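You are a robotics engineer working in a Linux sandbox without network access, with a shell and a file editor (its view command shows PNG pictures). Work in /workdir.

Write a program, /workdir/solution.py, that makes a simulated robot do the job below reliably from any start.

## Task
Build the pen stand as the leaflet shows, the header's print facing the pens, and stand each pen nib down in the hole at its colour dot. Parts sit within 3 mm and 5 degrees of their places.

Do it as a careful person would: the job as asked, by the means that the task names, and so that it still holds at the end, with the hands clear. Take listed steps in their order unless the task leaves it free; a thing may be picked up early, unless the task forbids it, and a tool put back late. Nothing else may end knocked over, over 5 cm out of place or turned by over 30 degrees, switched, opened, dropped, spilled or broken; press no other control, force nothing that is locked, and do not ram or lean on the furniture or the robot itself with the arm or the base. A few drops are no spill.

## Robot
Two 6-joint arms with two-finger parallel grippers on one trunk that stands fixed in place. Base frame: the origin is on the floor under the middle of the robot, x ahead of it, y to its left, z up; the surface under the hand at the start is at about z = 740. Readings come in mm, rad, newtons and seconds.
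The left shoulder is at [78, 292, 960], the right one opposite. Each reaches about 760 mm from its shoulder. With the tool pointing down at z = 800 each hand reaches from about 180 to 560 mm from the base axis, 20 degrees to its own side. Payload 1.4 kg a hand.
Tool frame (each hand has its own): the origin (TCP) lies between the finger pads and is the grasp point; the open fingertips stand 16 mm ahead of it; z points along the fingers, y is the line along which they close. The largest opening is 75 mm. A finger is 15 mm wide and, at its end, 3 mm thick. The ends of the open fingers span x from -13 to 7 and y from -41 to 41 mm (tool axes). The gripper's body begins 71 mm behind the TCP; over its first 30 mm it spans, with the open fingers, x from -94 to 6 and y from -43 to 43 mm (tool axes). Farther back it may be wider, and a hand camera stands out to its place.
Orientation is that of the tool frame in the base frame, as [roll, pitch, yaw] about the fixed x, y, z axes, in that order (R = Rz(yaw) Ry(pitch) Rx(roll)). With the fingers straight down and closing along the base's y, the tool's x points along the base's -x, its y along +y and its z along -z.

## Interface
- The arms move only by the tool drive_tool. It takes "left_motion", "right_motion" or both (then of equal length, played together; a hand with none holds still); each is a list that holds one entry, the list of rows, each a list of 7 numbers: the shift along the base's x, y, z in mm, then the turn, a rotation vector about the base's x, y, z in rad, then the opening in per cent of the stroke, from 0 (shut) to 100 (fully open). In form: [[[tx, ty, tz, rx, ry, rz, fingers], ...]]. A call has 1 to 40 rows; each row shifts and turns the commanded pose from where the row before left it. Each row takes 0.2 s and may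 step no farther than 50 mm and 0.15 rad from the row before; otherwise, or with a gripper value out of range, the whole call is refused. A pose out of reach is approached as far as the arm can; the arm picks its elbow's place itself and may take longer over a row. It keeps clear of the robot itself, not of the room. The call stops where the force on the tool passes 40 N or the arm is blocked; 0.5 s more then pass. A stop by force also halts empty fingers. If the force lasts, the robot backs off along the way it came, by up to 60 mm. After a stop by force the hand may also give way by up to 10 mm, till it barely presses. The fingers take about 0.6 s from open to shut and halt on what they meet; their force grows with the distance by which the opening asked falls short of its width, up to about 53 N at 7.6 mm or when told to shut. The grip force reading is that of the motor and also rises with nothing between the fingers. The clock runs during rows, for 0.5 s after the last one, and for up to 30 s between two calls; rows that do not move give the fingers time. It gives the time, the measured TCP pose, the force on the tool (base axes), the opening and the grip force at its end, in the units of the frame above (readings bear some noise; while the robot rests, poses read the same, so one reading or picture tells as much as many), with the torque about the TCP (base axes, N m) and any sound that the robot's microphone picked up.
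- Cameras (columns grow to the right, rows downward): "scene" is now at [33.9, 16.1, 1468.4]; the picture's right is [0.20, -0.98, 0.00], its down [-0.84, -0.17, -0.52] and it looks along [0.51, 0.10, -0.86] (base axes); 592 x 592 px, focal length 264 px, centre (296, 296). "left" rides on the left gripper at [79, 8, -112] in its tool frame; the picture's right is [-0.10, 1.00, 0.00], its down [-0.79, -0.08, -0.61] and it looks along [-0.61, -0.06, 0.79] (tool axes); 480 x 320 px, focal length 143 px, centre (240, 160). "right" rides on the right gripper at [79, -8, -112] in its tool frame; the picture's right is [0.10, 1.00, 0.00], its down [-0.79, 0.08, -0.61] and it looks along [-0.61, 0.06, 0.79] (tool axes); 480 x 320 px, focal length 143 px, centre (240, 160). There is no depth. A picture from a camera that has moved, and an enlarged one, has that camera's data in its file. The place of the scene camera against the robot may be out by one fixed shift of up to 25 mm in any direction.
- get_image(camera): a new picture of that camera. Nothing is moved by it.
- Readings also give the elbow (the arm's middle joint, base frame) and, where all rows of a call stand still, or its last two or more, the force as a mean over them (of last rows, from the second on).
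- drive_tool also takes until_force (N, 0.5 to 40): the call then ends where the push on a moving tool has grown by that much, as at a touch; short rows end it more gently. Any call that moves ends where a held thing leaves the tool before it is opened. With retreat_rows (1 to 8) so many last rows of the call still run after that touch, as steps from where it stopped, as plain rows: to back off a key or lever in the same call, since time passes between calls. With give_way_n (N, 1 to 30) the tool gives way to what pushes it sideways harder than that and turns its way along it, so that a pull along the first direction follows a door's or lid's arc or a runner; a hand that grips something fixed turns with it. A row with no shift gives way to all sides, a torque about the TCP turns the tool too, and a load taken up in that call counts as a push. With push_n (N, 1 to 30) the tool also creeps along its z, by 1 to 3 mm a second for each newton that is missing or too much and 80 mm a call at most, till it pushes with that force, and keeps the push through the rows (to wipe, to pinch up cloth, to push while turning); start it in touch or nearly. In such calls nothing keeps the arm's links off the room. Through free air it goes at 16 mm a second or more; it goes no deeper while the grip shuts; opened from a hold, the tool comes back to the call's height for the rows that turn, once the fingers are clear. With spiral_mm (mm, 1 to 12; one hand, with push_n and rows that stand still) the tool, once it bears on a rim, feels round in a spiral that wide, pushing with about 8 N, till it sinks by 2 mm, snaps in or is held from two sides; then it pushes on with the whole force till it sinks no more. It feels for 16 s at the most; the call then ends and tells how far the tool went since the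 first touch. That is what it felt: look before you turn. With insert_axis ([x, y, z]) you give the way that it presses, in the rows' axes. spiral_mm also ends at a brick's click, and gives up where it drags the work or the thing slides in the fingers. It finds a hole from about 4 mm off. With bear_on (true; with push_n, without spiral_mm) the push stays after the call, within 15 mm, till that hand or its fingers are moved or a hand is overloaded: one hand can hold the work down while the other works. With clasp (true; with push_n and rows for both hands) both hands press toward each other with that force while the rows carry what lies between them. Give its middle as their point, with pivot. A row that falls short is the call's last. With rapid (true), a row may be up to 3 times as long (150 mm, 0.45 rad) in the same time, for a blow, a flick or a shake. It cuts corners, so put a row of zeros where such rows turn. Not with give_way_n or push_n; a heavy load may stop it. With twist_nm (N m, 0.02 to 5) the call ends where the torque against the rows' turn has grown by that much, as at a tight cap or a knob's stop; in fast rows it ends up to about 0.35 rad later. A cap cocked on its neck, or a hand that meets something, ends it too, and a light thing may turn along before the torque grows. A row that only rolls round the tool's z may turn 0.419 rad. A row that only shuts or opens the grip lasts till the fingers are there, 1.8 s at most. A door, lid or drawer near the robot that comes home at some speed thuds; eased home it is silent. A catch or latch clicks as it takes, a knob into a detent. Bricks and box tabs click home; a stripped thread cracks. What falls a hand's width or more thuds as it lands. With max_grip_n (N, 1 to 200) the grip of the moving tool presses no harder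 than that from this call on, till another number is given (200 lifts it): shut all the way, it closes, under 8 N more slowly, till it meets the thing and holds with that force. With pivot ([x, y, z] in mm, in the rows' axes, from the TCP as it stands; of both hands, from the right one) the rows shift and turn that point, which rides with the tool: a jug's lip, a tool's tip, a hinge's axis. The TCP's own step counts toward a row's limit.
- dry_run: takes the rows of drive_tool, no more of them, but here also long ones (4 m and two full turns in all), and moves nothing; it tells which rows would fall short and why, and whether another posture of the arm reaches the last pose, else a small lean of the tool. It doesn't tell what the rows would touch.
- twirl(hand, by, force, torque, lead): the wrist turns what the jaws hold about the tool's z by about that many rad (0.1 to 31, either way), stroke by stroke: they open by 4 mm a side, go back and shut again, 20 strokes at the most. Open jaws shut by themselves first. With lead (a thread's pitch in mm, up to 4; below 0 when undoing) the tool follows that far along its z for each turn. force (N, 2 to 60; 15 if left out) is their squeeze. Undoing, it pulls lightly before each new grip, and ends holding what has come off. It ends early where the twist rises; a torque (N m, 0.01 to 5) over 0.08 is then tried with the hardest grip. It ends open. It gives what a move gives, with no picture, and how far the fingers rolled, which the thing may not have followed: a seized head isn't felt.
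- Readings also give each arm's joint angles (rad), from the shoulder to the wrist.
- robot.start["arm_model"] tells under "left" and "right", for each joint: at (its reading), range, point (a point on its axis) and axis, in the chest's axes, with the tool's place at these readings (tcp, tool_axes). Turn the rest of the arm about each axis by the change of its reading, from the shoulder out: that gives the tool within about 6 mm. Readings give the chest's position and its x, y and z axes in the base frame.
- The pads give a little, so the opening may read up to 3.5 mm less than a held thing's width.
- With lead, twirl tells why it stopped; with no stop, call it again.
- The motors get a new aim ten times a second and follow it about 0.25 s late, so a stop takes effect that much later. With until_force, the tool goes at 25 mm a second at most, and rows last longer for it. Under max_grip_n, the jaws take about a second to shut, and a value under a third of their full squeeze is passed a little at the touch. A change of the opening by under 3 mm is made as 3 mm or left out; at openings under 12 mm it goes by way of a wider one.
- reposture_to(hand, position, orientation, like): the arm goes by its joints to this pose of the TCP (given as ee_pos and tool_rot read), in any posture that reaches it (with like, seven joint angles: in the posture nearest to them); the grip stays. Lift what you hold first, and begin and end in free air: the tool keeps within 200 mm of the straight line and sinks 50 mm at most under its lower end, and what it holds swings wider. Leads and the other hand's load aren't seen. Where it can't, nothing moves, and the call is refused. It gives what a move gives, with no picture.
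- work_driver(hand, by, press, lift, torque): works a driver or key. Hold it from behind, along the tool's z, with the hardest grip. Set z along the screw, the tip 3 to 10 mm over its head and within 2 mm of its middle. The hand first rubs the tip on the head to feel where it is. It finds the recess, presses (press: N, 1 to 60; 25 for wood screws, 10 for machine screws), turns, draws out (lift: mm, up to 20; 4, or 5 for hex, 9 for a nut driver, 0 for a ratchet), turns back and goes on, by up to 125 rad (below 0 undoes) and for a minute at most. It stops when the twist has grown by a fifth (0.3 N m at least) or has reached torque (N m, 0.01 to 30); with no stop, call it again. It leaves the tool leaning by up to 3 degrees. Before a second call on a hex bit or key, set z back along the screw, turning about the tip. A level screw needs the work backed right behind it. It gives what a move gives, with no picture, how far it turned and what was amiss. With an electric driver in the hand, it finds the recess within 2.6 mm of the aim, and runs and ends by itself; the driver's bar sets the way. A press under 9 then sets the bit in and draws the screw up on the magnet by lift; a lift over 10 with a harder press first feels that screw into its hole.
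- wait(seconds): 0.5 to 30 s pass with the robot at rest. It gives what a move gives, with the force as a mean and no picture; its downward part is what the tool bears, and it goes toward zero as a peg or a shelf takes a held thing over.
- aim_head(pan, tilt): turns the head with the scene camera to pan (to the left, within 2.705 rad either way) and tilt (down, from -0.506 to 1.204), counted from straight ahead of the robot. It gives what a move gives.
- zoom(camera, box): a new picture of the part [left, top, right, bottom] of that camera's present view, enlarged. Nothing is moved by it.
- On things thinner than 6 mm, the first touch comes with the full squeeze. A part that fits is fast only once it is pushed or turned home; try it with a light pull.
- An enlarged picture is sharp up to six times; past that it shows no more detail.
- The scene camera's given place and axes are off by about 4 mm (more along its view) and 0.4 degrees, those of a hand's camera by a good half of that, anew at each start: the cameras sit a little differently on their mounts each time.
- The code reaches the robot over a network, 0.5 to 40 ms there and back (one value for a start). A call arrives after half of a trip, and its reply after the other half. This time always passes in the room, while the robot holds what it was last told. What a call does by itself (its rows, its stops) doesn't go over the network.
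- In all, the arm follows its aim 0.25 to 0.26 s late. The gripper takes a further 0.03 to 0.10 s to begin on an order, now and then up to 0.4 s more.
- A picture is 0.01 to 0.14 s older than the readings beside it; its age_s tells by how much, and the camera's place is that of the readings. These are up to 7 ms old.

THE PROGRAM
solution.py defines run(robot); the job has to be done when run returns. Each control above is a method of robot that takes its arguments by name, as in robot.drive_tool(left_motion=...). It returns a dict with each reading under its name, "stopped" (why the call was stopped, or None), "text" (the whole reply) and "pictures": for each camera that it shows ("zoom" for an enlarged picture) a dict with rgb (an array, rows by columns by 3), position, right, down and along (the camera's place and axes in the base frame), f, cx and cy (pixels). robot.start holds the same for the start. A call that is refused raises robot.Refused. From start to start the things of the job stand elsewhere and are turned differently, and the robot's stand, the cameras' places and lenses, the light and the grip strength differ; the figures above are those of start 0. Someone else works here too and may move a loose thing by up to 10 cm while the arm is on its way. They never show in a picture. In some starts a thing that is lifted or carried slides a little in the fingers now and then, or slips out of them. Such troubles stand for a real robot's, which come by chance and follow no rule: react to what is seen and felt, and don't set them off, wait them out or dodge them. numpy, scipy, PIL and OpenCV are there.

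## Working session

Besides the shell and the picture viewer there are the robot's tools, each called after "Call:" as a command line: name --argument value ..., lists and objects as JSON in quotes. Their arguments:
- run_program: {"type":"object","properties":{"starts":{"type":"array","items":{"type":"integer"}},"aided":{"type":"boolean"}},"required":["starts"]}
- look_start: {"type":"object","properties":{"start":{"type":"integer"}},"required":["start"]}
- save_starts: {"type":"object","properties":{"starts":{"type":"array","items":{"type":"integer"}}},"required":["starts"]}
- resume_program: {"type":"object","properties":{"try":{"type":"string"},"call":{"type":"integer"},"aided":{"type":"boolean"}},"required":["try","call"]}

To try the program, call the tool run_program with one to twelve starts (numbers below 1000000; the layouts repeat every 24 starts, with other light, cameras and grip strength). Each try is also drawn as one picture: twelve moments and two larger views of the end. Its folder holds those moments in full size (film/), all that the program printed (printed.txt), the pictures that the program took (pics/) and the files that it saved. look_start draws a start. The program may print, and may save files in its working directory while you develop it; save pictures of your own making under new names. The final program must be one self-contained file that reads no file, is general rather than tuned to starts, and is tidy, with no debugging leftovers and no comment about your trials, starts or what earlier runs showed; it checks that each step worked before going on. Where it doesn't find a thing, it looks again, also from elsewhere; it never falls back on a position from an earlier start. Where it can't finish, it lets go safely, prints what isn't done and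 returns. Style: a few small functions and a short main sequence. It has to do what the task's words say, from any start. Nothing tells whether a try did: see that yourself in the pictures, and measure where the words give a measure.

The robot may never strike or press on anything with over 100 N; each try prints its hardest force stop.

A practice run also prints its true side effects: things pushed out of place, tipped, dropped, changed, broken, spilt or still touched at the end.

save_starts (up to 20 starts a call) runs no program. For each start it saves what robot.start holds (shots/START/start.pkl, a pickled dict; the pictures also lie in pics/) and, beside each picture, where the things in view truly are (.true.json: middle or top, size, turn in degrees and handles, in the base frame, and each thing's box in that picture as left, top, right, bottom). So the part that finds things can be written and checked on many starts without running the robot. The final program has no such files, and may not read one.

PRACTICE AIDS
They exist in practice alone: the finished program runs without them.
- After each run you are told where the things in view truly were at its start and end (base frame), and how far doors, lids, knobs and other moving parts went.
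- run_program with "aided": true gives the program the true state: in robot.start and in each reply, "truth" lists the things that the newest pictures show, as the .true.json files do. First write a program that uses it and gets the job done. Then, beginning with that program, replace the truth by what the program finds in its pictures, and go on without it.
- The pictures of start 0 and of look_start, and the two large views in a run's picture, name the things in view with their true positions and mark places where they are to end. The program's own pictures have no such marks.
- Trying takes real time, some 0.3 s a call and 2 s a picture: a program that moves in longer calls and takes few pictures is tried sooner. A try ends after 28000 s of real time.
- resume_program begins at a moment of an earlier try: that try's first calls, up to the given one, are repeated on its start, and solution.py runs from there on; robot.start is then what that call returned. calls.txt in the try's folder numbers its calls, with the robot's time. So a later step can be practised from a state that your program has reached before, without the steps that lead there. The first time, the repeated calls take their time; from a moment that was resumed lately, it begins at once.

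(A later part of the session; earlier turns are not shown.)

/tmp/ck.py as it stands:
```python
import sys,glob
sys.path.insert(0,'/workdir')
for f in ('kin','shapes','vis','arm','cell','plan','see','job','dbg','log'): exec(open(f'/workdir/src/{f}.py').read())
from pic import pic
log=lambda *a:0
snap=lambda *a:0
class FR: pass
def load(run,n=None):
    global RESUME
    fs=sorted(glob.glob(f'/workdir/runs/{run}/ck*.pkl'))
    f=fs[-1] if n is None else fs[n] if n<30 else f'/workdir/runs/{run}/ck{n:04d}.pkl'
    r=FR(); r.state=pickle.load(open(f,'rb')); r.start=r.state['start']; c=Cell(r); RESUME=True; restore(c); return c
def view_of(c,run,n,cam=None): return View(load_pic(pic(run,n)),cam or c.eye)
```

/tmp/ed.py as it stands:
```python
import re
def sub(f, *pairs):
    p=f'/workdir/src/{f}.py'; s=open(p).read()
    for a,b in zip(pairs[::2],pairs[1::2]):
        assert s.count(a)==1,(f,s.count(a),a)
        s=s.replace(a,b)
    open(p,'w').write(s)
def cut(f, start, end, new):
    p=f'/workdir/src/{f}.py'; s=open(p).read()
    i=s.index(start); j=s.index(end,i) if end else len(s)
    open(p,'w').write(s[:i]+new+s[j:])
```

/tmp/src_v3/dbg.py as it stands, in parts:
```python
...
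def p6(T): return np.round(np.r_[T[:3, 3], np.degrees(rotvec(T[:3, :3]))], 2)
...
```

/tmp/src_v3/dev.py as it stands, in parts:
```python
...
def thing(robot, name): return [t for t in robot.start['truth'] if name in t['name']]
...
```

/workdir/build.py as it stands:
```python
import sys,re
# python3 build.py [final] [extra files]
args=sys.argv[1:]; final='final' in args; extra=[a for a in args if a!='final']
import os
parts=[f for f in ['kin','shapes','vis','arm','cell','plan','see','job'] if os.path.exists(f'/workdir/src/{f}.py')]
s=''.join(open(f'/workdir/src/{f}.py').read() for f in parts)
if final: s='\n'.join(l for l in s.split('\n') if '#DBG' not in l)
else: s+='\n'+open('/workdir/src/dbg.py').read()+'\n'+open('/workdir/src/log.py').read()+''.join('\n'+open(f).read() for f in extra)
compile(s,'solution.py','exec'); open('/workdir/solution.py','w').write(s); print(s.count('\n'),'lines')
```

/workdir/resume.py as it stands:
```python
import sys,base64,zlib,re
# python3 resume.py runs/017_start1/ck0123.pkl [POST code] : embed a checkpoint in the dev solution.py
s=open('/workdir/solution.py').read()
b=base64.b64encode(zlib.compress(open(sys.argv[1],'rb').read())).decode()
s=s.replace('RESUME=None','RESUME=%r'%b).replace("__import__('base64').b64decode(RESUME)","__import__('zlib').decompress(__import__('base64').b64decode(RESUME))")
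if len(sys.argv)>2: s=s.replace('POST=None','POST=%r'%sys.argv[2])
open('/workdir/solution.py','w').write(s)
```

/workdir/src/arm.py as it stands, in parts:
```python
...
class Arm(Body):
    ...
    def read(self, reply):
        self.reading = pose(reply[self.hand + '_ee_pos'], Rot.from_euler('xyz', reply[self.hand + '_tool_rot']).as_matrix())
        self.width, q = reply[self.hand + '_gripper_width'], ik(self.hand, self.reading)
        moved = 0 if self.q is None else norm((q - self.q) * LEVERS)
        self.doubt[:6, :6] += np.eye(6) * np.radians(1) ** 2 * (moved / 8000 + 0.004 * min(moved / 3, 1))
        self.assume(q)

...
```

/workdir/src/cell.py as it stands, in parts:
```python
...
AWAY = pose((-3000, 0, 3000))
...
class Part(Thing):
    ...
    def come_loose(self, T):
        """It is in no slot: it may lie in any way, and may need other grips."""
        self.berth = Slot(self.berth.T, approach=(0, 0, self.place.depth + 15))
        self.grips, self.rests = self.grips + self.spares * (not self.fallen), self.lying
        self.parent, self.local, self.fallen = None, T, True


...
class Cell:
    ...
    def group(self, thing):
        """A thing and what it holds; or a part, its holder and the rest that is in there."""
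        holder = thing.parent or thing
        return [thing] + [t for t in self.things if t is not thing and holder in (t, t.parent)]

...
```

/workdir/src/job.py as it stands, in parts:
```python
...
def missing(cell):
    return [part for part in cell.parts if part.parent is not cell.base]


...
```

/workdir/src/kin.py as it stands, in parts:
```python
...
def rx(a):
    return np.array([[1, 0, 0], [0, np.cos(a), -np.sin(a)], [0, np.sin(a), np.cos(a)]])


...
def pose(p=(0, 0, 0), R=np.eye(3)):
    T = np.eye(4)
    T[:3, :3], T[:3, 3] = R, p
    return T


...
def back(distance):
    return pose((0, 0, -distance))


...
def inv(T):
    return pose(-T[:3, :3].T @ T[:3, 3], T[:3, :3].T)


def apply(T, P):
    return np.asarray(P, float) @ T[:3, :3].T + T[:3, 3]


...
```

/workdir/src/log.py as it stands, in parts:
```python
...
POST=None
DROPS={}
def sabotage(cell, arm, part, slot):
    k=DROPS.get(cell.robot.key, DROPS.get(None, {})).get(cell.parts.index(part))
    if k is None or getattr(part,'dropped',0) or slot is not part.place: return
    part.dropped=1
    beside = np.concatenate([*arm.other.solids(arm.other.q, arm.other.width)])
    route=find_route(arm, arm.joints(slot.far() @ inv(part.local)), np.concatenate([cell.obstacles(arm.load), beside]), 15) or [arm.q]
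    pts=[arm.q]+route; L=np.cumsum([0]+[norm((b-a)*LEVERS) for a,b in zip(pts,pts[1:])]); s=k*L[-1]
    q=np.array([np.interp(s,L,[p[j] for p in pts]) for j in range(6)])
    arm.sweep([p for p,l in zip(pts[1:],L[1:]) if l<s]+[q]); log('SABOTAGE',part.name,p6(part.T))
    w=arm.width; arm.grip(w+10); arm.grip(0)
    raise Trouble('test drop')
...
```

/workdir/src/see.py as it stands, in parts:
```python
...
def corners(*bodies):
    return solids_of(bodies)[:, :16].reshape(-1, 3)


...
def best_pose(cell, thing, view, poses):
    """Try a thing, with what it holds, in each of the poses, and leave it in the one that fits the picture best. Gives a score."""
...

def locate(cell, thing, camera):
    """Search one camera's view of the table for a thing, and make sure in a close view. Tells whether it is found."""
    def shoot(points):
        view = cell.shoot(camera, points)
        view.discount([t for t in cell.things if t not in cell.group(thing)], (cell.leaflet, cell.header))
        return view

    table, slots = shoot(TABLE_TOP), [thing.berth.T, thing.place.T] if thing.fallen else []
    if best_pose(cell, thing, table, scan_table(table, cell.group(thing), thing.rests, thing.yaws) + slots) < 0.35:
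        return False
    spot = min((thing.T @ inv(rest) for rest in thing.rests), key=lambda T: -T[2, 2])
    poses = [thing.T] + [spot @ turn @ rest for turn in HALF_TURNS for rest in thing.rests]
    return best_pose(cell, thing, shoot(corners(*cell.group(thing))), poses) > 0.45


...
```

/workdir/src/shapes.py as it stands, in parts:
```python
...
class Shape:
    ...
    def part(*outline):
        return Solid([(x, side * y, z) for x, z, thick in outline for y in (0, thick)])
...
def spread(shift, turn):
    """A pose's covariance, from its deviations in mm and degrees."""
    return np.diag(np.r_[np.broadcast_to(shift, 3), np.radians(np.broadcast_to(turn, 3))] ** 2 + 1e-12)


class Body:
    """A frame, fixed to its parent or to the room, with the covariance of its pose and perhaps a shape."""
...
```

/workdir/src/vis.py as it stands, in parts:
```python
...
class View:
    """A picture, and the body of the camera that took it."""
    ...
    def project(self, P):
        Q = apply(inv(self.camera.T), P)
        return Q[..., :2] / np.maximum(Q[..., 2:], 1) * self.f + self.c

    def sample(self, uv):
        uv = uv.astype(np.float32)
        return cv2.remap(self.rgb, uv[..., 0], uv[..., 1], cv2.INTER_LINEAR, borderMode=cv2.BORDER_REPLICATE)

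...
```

View /tmp/a.jpg

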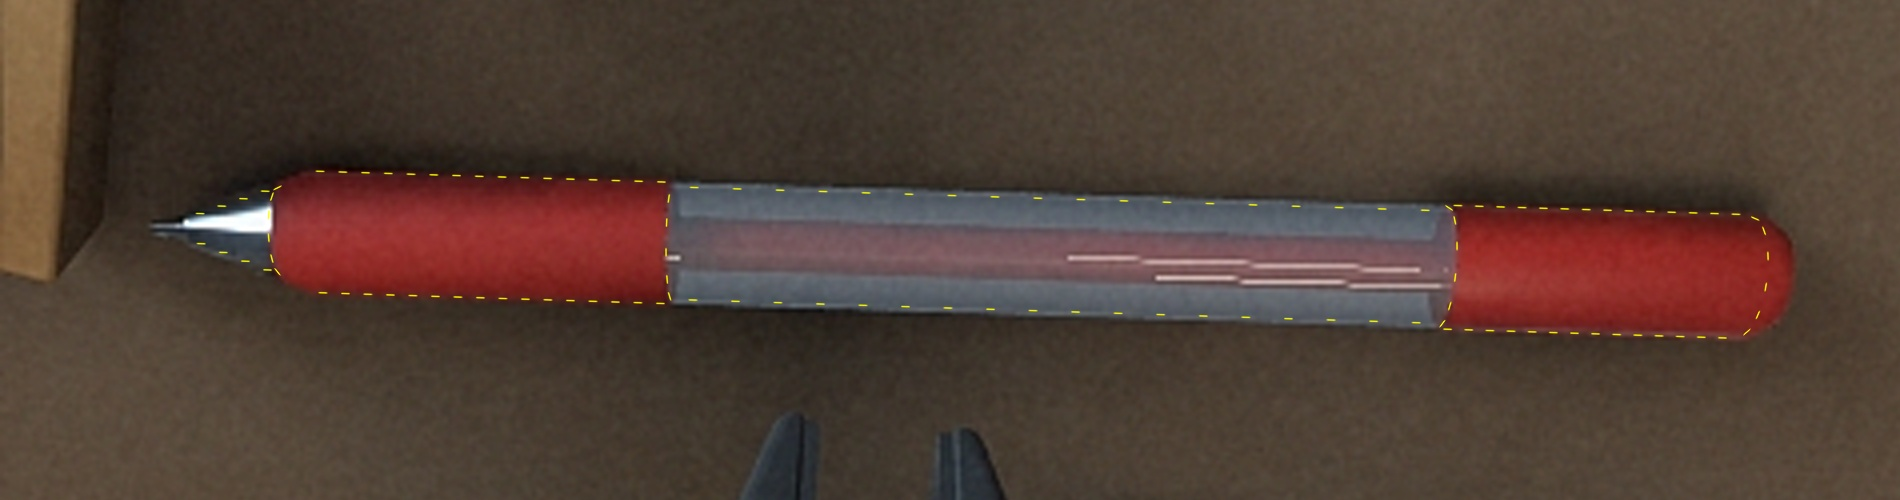

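```bash
cd /workdir; cat > /tmp/e9.py <<'EOF'
exec(open('/tmp/ed.py').read())
sub('see', "def locate(cell, thing, camera):", '''def tell_ends(view, pen):
    """Tell a lying pen's nib from its cap by the bands of colour along it: table, nib, grip, barrel, cap, table."""
    def misfit(T):
        bands = np.take((0, 1, 2, 3, 2, 0), np.searchsorted((2, 12.3, 48, 118, 148), apply(inv(T), line)[:, 2]))
        return sum(np.abs(colours[bands == k] - np.median(colours[bands == k], 0)).sum() for k in range(4))

    line = np.arange(-22, 170, 0.5)[:, None] * Z
    colours = view.sample(view.project(apply(pen.T, line))[None])[0]
    log('   ends', [round(min(misfit(pose((0, 0, z), rx(a)) @ back(74)) for z in range(54, 95))) for a in (0, np.pi)])  #DBG
    pen.local = pen.local @ min((pose((0, 0, z), rx(a)) @ back(74) for z in range(54, 95) for a in (0, np.pi)), key=misfit)


def locate(cell, thing, camera):''',
"    return best_pose(cell, thing, shoot(corners(*cell.group(thing))), poses) > 0.45\n",
"""    close = shoot(corners(*cell.group(thing)))
    score = best_pose(cell, thing, close, poses)
    if thing in cell.pens and thing.T[2, 2] < 0.8:
        tell_ends(close, thing)
    return score > 0.45
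""")
EOF
python3 /tmp/e9.py; cat > /tmp/t8.py <<'EOF'
exec(open('/tmp/ck.py').read())
log=print
c=load('019_start40',424); part=missing(c)[0]; part.come_loose(AWAY)
rgb,f,cc,C,T=pickle.load(open('/workdir/runs/020_start40/pen.pkl','rb'))
v=View(dict(rgb=rgb,f=f,cx=cc[0]+.5,cy=cc[1]+.5),Body(C,parent=Body(np.eye(4),doubt=spread(0,0))))
for v in (v,view_of(c,'019_start40',449)):
  for T0 in (T, T@pose((0,0,166),rx(np.pi))):
    part.local=T0; tell_ends(v,part); print(p6(inv(T)@part.T))
EOF
python3 /tmp/t8.py; python3 build.py; python3 resume.py runs/019_start40/ck0424.pkl "parked_now(cell,443); missing(cell)[0].come_loose(AWAY)"
```

```text
   ends [14729, 17737]
[0. 0. 1. 0. 0. 0.]
   ends [16099, 12541]
[ 0.  0.  1. -0.  0.  0.]
   ends [11851, 16042]
[ 0.  0. -1.  0.  0.  0.]
   ends [13104, 8789]
[ 0. -0. -1. -0.  0.  0.]
1813 lines
```

Call:
resume_program --try "019_start40" --call 443 --aided true

```text
start 40: the program ran to its end; ended at 975 s after 150 calls; force stops 0; side effects: none; picture: runs/021_start40/film.png
truly, at the start (base frame, mm): pen stand base middle [453.0, -60.0, 751.0], turned -103.0 degrees; side panel middle [354.0, 207.0, 809.0], turned 13.0 degrees; side panel middle [408.0, 217.0, 809.0], turned -167.0 degrees; header board middle [470.0, 241.0, 871.0], turned -77.0 degrees; step block middle [268.0, -125.0, 763.0], turned 31.0 degrees; three-hole plate middle [339.0, -319.0, 757.0], turned -84.0 degrees; two-hole plate middle [259.0, -328.0, 757.0], turned -84.0 degrees; stick pen middle [461.0, -311.0, 820.0], turned -96.0 degrees; stick pen middle [457.0, -353.0, 820.0], turned -96.0 degrees; stick pen middle [453.0, -395.0, 820.0], turned -96.0 degrees; stick pen middle [449.0, -436.0, 820.0], turned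 -96.0 degrees; stick pen middle [445.0, -478.0, 820.0], turned -96.0 degrees; plate rest middle [299.0, -323.0, 747.0], turned -84.0 degrees; slotted block middle [411.0, 227.0, 753.0], turned -77.0 degrees; pen block middle [453.0, -393.0, 760.0], turned -96.0 degrees
truly, at the end (base frame, mm): pen stand base middle [414.0, -37.0, 751.0], turned -83.0 degrees; side panel middle [415.0, -118.0, 805.0], turned -83.0 degrees; side panel middle [395.0, 41.0, 805.0], turned -83.0 degrees; header board middle [469.0, -31.0, 867.0], turned -83.0 degrees; step block middle [432.0, -35.0, 779.0], turned 97.0 degrees; three-hole plate middle [376.0, -42.0, 815.0], turned -83.0 degrees; two-hole plate middle [431.0, -35.0, 857.0], turned -83.0 degrees; stick pen middle [427.0, -5.0, 858.0], turned -53.0 degrees; stick pen middle [382.0, -89.0, 818.0], turned -52.0 degrees; stick pen middle [370.0, 3.0, 818.0], turned -166.0 degrees; stick pen middle [435.0, -65.0, 858.0], turned -38.0 degrees; stick pen middle [376.0, -42.0, 818.0], turned -23.0 degrees; plate rest middle [299.0, -323.0, 747.0], turned -84.0 degrees; short ruler middle [303.0, 753.0, 842.0], turned 84.0 degrees; long ruler middle [408.0, 737.0, 867.0], turned -96.0 degrees; pen block middle [453.0, -393.0, 760.0], turned -95.0 degrees
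The pen stand is built and filled.
```

```bash
cd /workdir; grep -v "^  look\|settle\|route" runs/021_start40/log.txt | cut -c1-220 | head -70
```

```text
   review right side panel 0.94
   review left side panel 0.94
   review step block 0.98
   review header 0.8
   review front plate 0.98
   review back plate 0.99
   review pen 0.95
   review pen 0.91
   review pen 0.8
   review pen 0.78
find pen scene [[60.76, 0.53], [41.21, 0.38], [41.09, 0.34], [36.68, 0.34]] [ 312.25 -109.35  750.65   54.22   80.57  -51.81]
find pen scene [[97.34, 0.83], [84.02, 0.77], [84.02, 0.77]] [ 367.27 -247.96  747.39  -84.53   57.62   84.93]
   ends [11641, 14883]
   watch 33 [np.float64(0.768), np.float64(0.853), np.float64(0.856)] False
FALLEN pen [ 368.09 -248.54  745.55  -84.69   57.69   84.67] [ 341.12 -179.63  745.62]
CHECKPOINT 458 t 736.9
PICK pen right 0.36 [-10.3    0.   140.05   0.   128.     0.  ] (np.int64(61), np.int64(61))
   at grasp [ 0.94 -1.11 -4.72  0.23 -0.12 -0.17]
   width pen 9.9
   in hand [ 1.62 -0.13  0.68  0.37 -0.18 -0.42] 9.9
   watch 9 [np.float64(0.285), np.float64(0.29), np.float64(0.296)] False
   part off 98 [-2.66 -3.92 -3.53 -0.62 -0.15  0.17] in hand [ 1.1  -0.09  1.98  0.21  0.23 -0.22]
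   part off 79 [-1.71 -1.69  3.39 -0.25  0.27 -0.29] in hand [ 1.02 -0.09  2.09  0.17  0.32 -0.17]
   part off 79 [-0.31  0.01 -0.62  0.    0.2   0.01] in hand [ 0.95 -0.1   2.22  0.13  0.37 -0.11]
    lower (0, 0, 0) [ 0.86  1.11  1.17 -0.02 -0.07 -0.01] -1.4
    lower (0, 0, 0) [ 1.78 -1.02  0.45  0.1   0.04 -0.01] -1.7
    lower (0, 0, 0) [-0.11  0.06 -0.5  -0.07  0.33  0.17] 0.4
   part off 0 [ 0.31 -0.18  1.08 -0.08  0.2  -0.28] in hand [ 1.03 -0.12  1.71  0.08  0.36 -0.04]
SEATED pen [ 0.12 -0.15  0.05  0.51  0.35 -0.  ]
CHECKPOINT 504 t 821.2
PICK pen right 0.4 [  0.     0.   132.    99.37 129.5  -17.52] (np.int64(61), np.int64(35))
   at grasp [ 0.32  0.61  0.32 -0.12 -0.07 -0.1 ]
   width pen 9.7
   in hand [ 0.78 -0.6  -1.27 -0.12 -0.3   0.05] 9.7
   watch 10 [np.float64(0.309), np.float64(0.31), np.float64(0.311)] False
   part off 98 [ 8.15 -2.25 -2.04  0.75 -1.87  0.22] in hand [ 0.11 -0.55 -0.17 -0.32 -0.2   0.12]
   part off 79 [-1.36  0.11  2.55 -0.04 -0.12  0.31] in hand [-0.14 -0.57 -0.01 -0.3  -0.04  0.12]
   part off 79 [ 0.87  0.18 -0.62 -0.17 -0.12 -0.17] in hand [-0.06 -0.56 -0.08 -0.33 -0.05  0.13]
    lower (0, 0, 0) [-0.15 -0.79 -0.25  0.1   0.21  0.04] 0.3
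    lower (0, 0, 0) [ 0.   -0.74  1.11 -0.09  0.1  -0.17] -1.0
    lower (0, 0, 0) [ 0.01 -0.33  0.52 -0.01  0.1   0.04] -0.5
   part off 0 [ 0.75  0.86  2.69  0.03 -0.23  0.04] in hand [-0.39 -0.61 -0.24 -0.33  0.22  0.13]
SEATED pen [-0.2  -0.07  0.17 -0.79  0.65 -0.  ]
CHECKPOINT 547 t 899.1
PICK pen right 0.26 [  0.     0.   132.    85.59 148.25  -7.49] (np.int64(61), np.int64(21))
   at grasp [ 0.83 -0.   -0.31  0.1  -0.03  0.05]
   width pen 9.7
   in hand [-0.06 -0.62  0.51 -0.31 -0.14  0.06] 9.7
   watch 10 [np.float64(0.27), np.float64(0.279), np.float64(0.29)] True
   part off 98 [ 4.46 -0.89 -2.07  0.61 -1.86  0.67] in hand [-0.86 -0.56  1.19 -0.38  0.02  0.07]
   part off 79 [ 0.71  0.04  2.   -0.01 -0.02  0.25] in hand [-0.72 -0.54  1.28 -0.43 -0.01  0.08]
   part off 79 [-0.53  0.1  -0.44  0.12  0.21  0.07] in hand [-0.66 -0.6   1.44 -0.44 -0.02  0.08]
    lower (0, 0, 0) [ 0.37 -0.3   0.38  0.11  0.04 -0.07] -0.4
    lower (0, 0, 0) [-0.43  0.11 -0.97  0.1  -0.13 -0.07] 1.0
    lower (0, 0, 0) [-0.18 -0.24 -1.87 -0.03 -0.13 -0.18] 1.9
   part off 0 [ 0.54  1.01  4.18  0.09 -0.14  0.16] in hand [-1.52 -0.68  1.7  -0.47  0.47  0.09]
SEATED pen [-0.28  0.18  0.02  0.18  1.03 -0.  ]
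CHECKPOINT 587 t 961.7
   review right side panel 0.91
   review left side panel 0.96
   review step block 0.97
   review header 0.99
   review front plate 0.98
   review back plate 0.98
   review pen 0.91
   review pen 0.94
   review pen 0.94
   review pen 0.92
   review pen 0.92
END 
```

View /workdir/runs/021_start40/film.png

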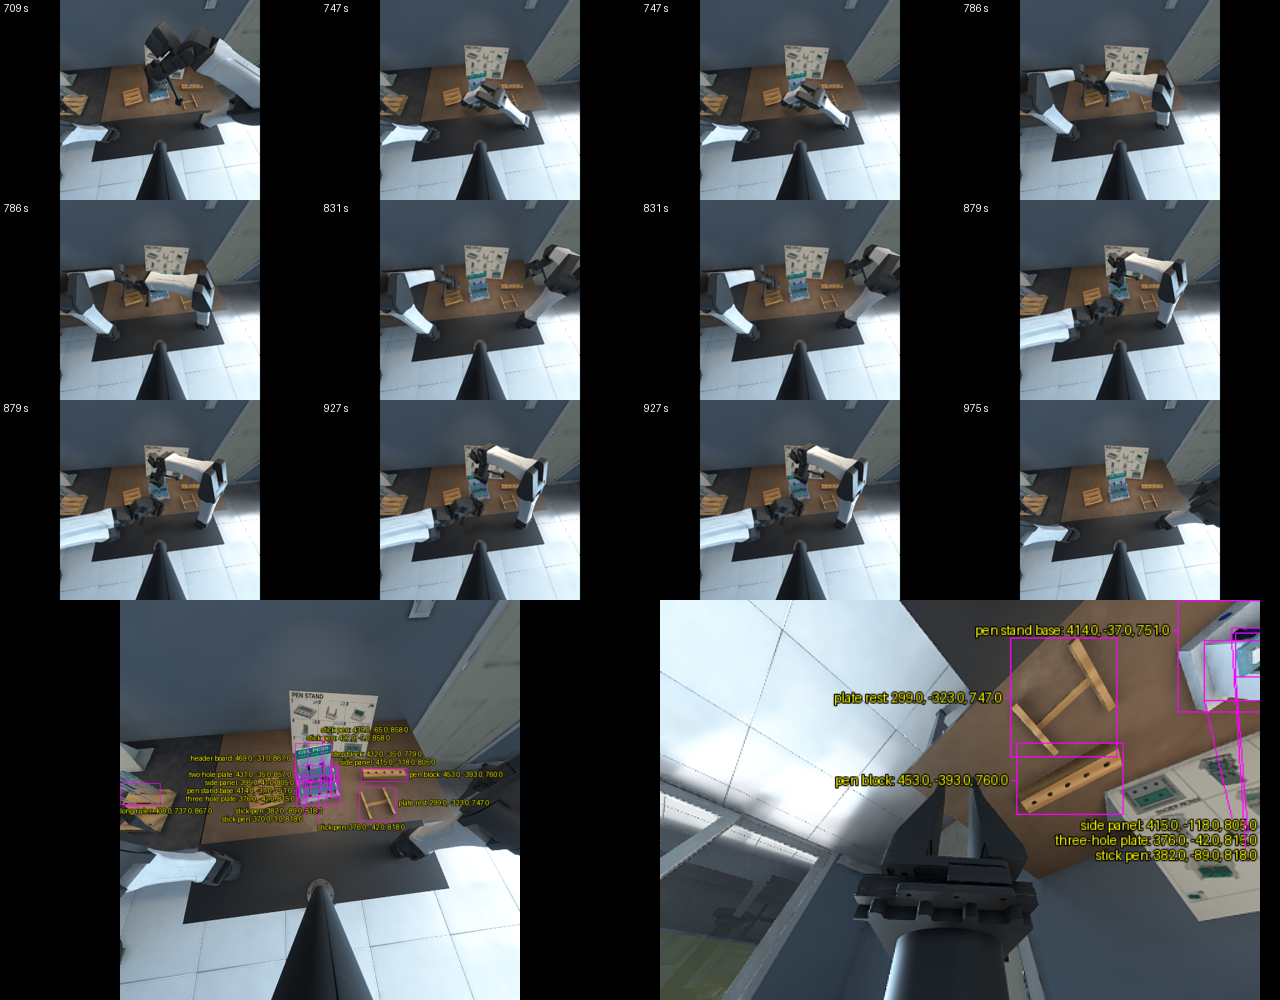

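```bash
cd /workdir; sed -n 292,305p runs/019_start42/calls.txt | tr '\n' ';'; python3 build.py; python3 resume.py runs/019_start42/ck0258.pkl "parked_now(cell,$(awk '$1<304 && $NF=="drive_tool"{n=$1} END{print n}' runs/019_start42/calls.txt)); missing(cell)[0].come_loose(AWAY)"; grep -n "^POST" solution.py; grep -n -B3 -A12 "TROUBLE" runs/019_start42/log.txt | head -40 | cut -c1-200
```

```text
292 440.7 s zoom;293 448.3 s drive_tool;294 450.4 s drive_tool;295 451.6 s drive_tool;296 452.7 s drive_tool;297 454.0 s drive_tool;298 459.8 s drive_tool;299 459.8 s zoom;300 459.8 s zoom;301 459.9 s zoom;302 460.0 s zoom;303 460.1 s zoom;304 460.3 s zoom;305 461.8 s zoom;1813 lines
1762:POST='parked_now(cell,298); missing(cell)[0].come_loose(AWAY)'
289-   route left None 30 24 59
290-   route left 1 15.0 24 59
291-   route right 5 22 23 18
292:TROUBLE the right hand stopped: stopped in row 5 (right hand): the held thing left the tool; the commanded pose is now the measured one call 294
293-   route right 1 30 41 56
294-  look 56 base:99 rights:97 leftsi:97 stepbl:96 header:95 all 98 z 0.8
295-   review right side panel 0.97
296-   review left side panel 0.98
297-   review step block 0.97
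298-   review header 0.95
299-  look 57 rack:97 all 97 z 5.8
300-  look 58 plater:75 backpl:93 all 84 z 0.3
301-   review back plate 0.94
302-  look 59 penblo:98 pen:80 pen:76 pen:75 pen:74 pen:82 all 82 z 0.7
303-   review pen 0.8
304-   review pen 0.77
--
312-find front plate scene [0.61 0.61] [ 363.97 -282.63  740.      0.     -0.     79.42]
313-  look 62 frontp:89 all 89 z 0.0
314-CHECKPOINT 306 t 459.8
315:TROUBLE no hand can take the front plate to its place call 306
316-  look 63 base:99 rights:97 leftsi:97 stepbl:96 header:96 all 98 z 0.5
317-   review right side panel 0.97
318-   review left side panel 0.98
319-   review step block 0.97
320-   review header 0.97
321-  look 64 rack:96 all 96 z 0.2
322-  look 65 plater:76 backpl:93 all 85 z 0.3
323-   review back plate 0.94
324-  look 66 penblo:98 pen:79 pen:76 pen:77 pen:75 pen:81 all 82 z 0.5
325-   review pen 0.79
326-   review pen 0.77
327-   review pen 0.77
--
329-   review pen 0.81
330-  look 67 frontp:92 all 92 z 0.0
331-CHECKPOINT 314 t 465.7
332:TROUBLE no hand can take the front plate to its place call 314
333-  look 68 base:99 rights:96 leftsi:98 stepbl:96 header:97 all 98 z 0.4
334-   review right side panel 0.96
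```

Call:
resume_program --try "019_start42" --call 298 --aided true

```text
start 42: the program ran to its end; ended at 1041 s after 359 calls; force stops 0; side effects: none; picture: runs/022_start42/film.png
truly, at the start (base frame, mm): pen stand base middle [476.0, 100.0, 751.0], turned -179.0 degrees; side panel middle [452.0, 321.0, 809.0], turned 9.0 degrees; side panel middle [506.0, 327.0, 809.0], turned -171.0 degrees; header board middle [570.0, 346.0, 871.0], turned -81.0 degrees; step block middle [374.0, -72.0, 763.0], turned 131.0 degrees; three-hole plate middle [433.0, -293.0, 757.0], turned -101.0 degrees; two-hole plate middle [355.0, -278.0, 757.0], turned -101.0 degrees; stick pen middle [542.0, -141.0, 820.0], turned -88.0 degrees; stick pen middle [544.0, -182.0, 820.0], turned -88.0 degrees; stick pen middle [545.0, -224.0, 820.0], turned -88.0 degrees; stick pen middle [547.0, -266.0, 820.0], turned -88.0 degrees; stick pen middle [548.0, -308.0, 820.0], turned -88.0 degrees; plate rest middle [394.0, -285.0, 747.0], turned -101.0 degrees; slotted block middle [510.0, 337.0, 753.0], turned -81.0 degrees; pen block middle [545.0, -223.0, 760.0], turned -88.0 degrees; short ruler middle [403.0, 853.0, 842.0], turned 84.0 degrees
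truly, at the end (base frame, mm): pen stand base middle [439.0, 121.0, 751.0], turned -84.0 degrees; side panel middle [438.0, 41.0, 805.0], turned -84.0 degrees; side panel middle [422.0, 200.0, 805.0], turned -84.0 degrees; header board middle [495.0, 127.0, 867.0], turned -84.0 degrees; step block middle [457.0, 123.0, 779.0], turned 96.0 degrees; three-hole plate middle [401.0, 118.0, 815.0], turned -84.0 degrees; two-hole plate middle [457.0, 123.0, 857.0], turned -84.0 degrees; stick pen middle [455.0, 153.0, 858.0], turned -54.0 degrees; stick pen middle [406.0, 72.0, 818.0], turned -54.0 degrees; stick pen middle [397.0, 163.0, 818.0], turned -39.0 degrees; stick pen middle [460.0, 93.0, 858.0], turned -40.0 degrees; stick pen middle [401.0, 117.0, 818.0], turned -40.0 degrees; plate rest middle [394.0, -285.0, 747.0], turned -101.0 degrees; slotted block middle [481.0, 332.0, 753.0], turned -102.0 degrees
The pen stand is built and filled.
```

```bash
cd /workdir; grep -v "settle\|route\|review" runs/022_start42/log.txt | cut -c1-220 | head -60
```

```text
  look 50 base:99 rights:98 leftsi:98 stepbl:95 header:62 all 90 z 2.1
  look 51 rack:93 all 93 z 5.8
  look 52 plater:76 backpl:93 all 85 z 0.5
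  look 53 penblo:96 pen:78 pen:76 pen:78 pen:68 pen:76 all 80 z 0.7
  look 54 frontp:80 all 80 z 0.0
find front plate scene [[63.69, 0.61], [63.69, 0.61], [23.99, 0.52], [10.41, 0.27]] [ 414.59 -368.78  740.05    5.59    3.31 -109.49]
find front plate scene [[138.84, 0.85], [120.37, 0.81], [120.37, 0.81]] [ 409.34 -363.4   750.56    5.54   -5.76   71.64]
  look 55 frontp:99 all 99 z 0.1
   watch 50 [np.float64(0.942), np.float64(1.028), np.float64(1.084)] False
  look 56 base:98/97 rights:96/92 leftsi:94/95 stepbl:94/72 header:98/68 frontp:93/96 all 97/89 z 3.2
FALLEN front plate [ 407.67 -361.8   753.81    6.01   -5.95   71.89] [ 407.61 -362.21  756.78]
CHECKPOINT 313 t 474.4
PICK front plate right 0.26 [-39.28   0.    14.75   0.   160.     0.  ] (np.int64(70), np.int64(96))
  look 57 frontp:99/97 all 99/97 z 0.7
  look 58 frontp:97/98 all 97/98 z 0.6
   at grasp [ 0.02 -0.71 -0.23 -0.02  0.19 -0.11]
   width front plate 45.1
  look 59 frontp:98/97 all 98/97 z 0.9
   in hand [ 0.8   0.15  0.18  0.26 -0.25 -0.08] 45.1
   watch 12 [np.float64(0.197), np.float64(0.198), np.float64(0.2)] False
  look 60 base:99/86/96 rights:96/96/78 leftsi:97/98/88 stepbl:90/96/97 header:81/72/74 frontp:98/96/96 all 96/89/87 z 4.5
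   part off 28 [  2.69 -12.3   -4.61  -0.35  -1.19   0.59] in hand [ 0.74  0.32  0.48  0.32  0.06 -0.24]
  look 61 base:99/97/98 rights:96/97/80 leftsi:97/96/94 stepbl:90/91/92 header:77/67/78 frontp:98/97/97 all 96/87/89 z 2.7
   part off 14 [ 2.06  1.7   1.29  0.1  -0.08 -0.43] in hand [ 0.76  0.31  0.31  0.35 -0.05 -0.23]
  look 62 base:99/97/98 rights:96/97/87 leftsi:91/95/85 stepbl:90/94/95 header:77/70/80 frontp:98/97/97 all 95/88/91 z 1.5
   part off 14 [-0.92 -1.51 -0.05  0.05 -0.02  0.17] in hand [ 0.78  0.3   0.22  0.32 -0.   -0.21]
  look 63 base:99/97/98 rights:97/97/85 leftsi:90/96/91 stepbl:90/87/95 header:80/66/79 frontp:98/98/97 all 95/87/91 z 1.6
   part off 14 [ 0.35 -0.48 -0.06  0.12 -0.05 -0.01] in hand [ 0.8   0.31  0.12  0.3  -0.06 -0.21]
    lower (0, 0, 0) [ 1.21 -0.38  1.26 -0.09  0.18  0.02] -1.6
  look 64 base:99/97/98 rights:93/97/84 leftsi:88/88/96 stepbl:92/95/93 header:77/66/81 frontp:98/97/89 all 93/86/90 z 2.2
   part off 0 [-0.48 -0.82  1.   -0.17 -0.03  0.06] in hand [ 0.82  0.27  0.05  0.36 -0.09 -0.19]
  look 65 frontp:98/98/95 base:99/97/92 rights:97/97/85 leftsi:89/87/89 stepbl:93/93/92 header:73/70/77 all 93/88/88 z 1.9
SEATED front plate [-0.32 -0.38  0.23  0.02  0.02  0.01]
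CHECKPOINT 361 t 545.9
PICK back plate right 0.1 [  85.28    0.     14.33   -0.   -155.     -0.  ] (np.int64(96), np.int64(56))
  look 66 backpl:93/96 plater:88/82 all 91/89 z 3.3
  look 67 backpl:98/95 plater:92/96 all 96/97 z 1.3
   at grasp [-0.84  0.47 -0.17  0.1  -0.33  0.11]
   width back plate 45.4
  look 68 backpl:95/96 all 95/96 z 1.1
   in hand [ 1.3   0.1  -0.15  0.03  0.22 -0.24] 45.4
   watch 31 [np.float64(0.21), np.float64(0.214), np.float64(0.221)] False
  look 69 base:99/95/89 rights:94/96/94 leftsi:81/84/87 stepbl:97/80/80 header:56/73/62 frontp:98/96/96 backpl:97/93/95 all 92/86/83 z 4.2
   part off 28 [  1.8  -14.09 -10.98   0.02  -5.07  -0.11] in hand [ 2.61  0.27 -0.23  0.04 -4.39 -0.12]
  look 70 base:99/97/71 rights:96/96/92 leftsi:74/77/61 stepbl:98/80/80 header:58/73/96 frontp:98/97/93 backpl:93/98/80 all 91/88/90 z 4.5
   part off 14 [ 1.24  1.95  3.44  0.09 -0.03 -0.27] in hand [ 4.27  0.53 -2.93 -0.01 -4.14 -0.04]
  look 71 base:99/95/80 rights:96/96/92 leftsi:71/79/85 stepbl:97/80/80 header:56/73/95 frontp:98/97/94 backpl:96/98/84 all 91/87/93 z 1.2
   part off 14 [-0.01  0.74 -0.25  0.01  0.04  0.07] in hand [ 4.48  0.58 -2.98 -0.02 -4.18 -0.04]
    lower (0, 0, 0) [-0.15  0.37  1.05  0.04 -0.08 -0.02] -1.0
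  look 72 base:99/96/58 rights:94/93/89 leftsi:74/82/80 stepbl:97/80/80 header:56/74/93 frontp:98/97/94 backpl:96/95/76 all 91/87/88 z 2.5
   part off 0 [ 0.14  0.03  1.18 -0.22 -0.28 -0.12] in hand [ 4.82  0.68 -3.57 -0.07 -4.27  0.  ]
  look 73 backpl:98/95/98 base:99/93/96 rights:95/94/96 leftsi:78/87/94 stepbl:97/80/80 header:59/74/75 frontp:98/97/96 all 91/88/92 z 3.6
SEATED back plate [ 0.22  0.12  0.07 -0.14  0.01 -0.03]
CHECKPOINT 405 t 625.1
  look 74 base:99 rights:94 leftsi:90 stepbl:97 header:62 frontp:98 backpl:98 all 91 z 1.4
  look 75 penblo:97 pen:79 pen:78 pen:78 pen:69 pen:77 all 81 z 0.4
dots [[26.0, 29.0, 31.0], [77.0, 45.0, 115.0], [98.0, 29.0, 25.0], [25.0, 69.0, 36.0], [27.0, 45.0, 92.0]] caps [[32.0, 107.0, 53.0], [103.0, 51.0, 129.0], [165.0, 45.0, 37.0], [35.0, 69.0, 147.0], [33.0, 30.0, 30.0]]
order [4 1 2 0 3] [[0.23000000417232513, 0.17000000178813934, 0.38999998569488525, 0.25, 0.05000000074505806], [0.38999998569488525, 0.03999999910593033, 0.41999998688697815, 0.20000000298023224, 0.18000000715255737], [0
CHECKPOINT 411 t 639.5
PICK pen right 0.37 [  0.     0.   132.    97.52  97.52 -45.48] (np.int64(35), np.int64(61))
```

```bash
cd /workdir; cat > /tmp/e10.py <<'EOF'
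exec(open('/tmp/ed.py').read())
sub('log', "    k=DROPS.get(cell.robot.key, DROPS.get(None, {})).get(cell.parts.index(part))\n    if k is None or getattr(part,'dropped',0) or slot is not part.place: return\n",
"""    i=cell.parts.index(part); rng=np.random.default_rng(int(abs(cell.robot.start['left_ee_pos'][0]*1000+cell.robot.start['right_ee_pos'][1]*77777))+i+SEED)
    k=rng.uniform(0,0.8)
    if rng.uniform()>=DROPS.get(i,0) or getattr(part,'dropped',0) or slot is not part.place: return
""", "DROPS={}\n","DROPS={}\nSEED=0\n")
EOF
python3 /tmp/e10.py; echo "DROPS={0:.2,1:.2,2:.4,4:.35,5:.35,6:.4,7:.3,8:.3,9:.3,10:.3}" > /tmp/x2.py; python3 build.py /tmp/x2.py; cp -r src /tmp/src_v4
```

```text
1817 lines
```

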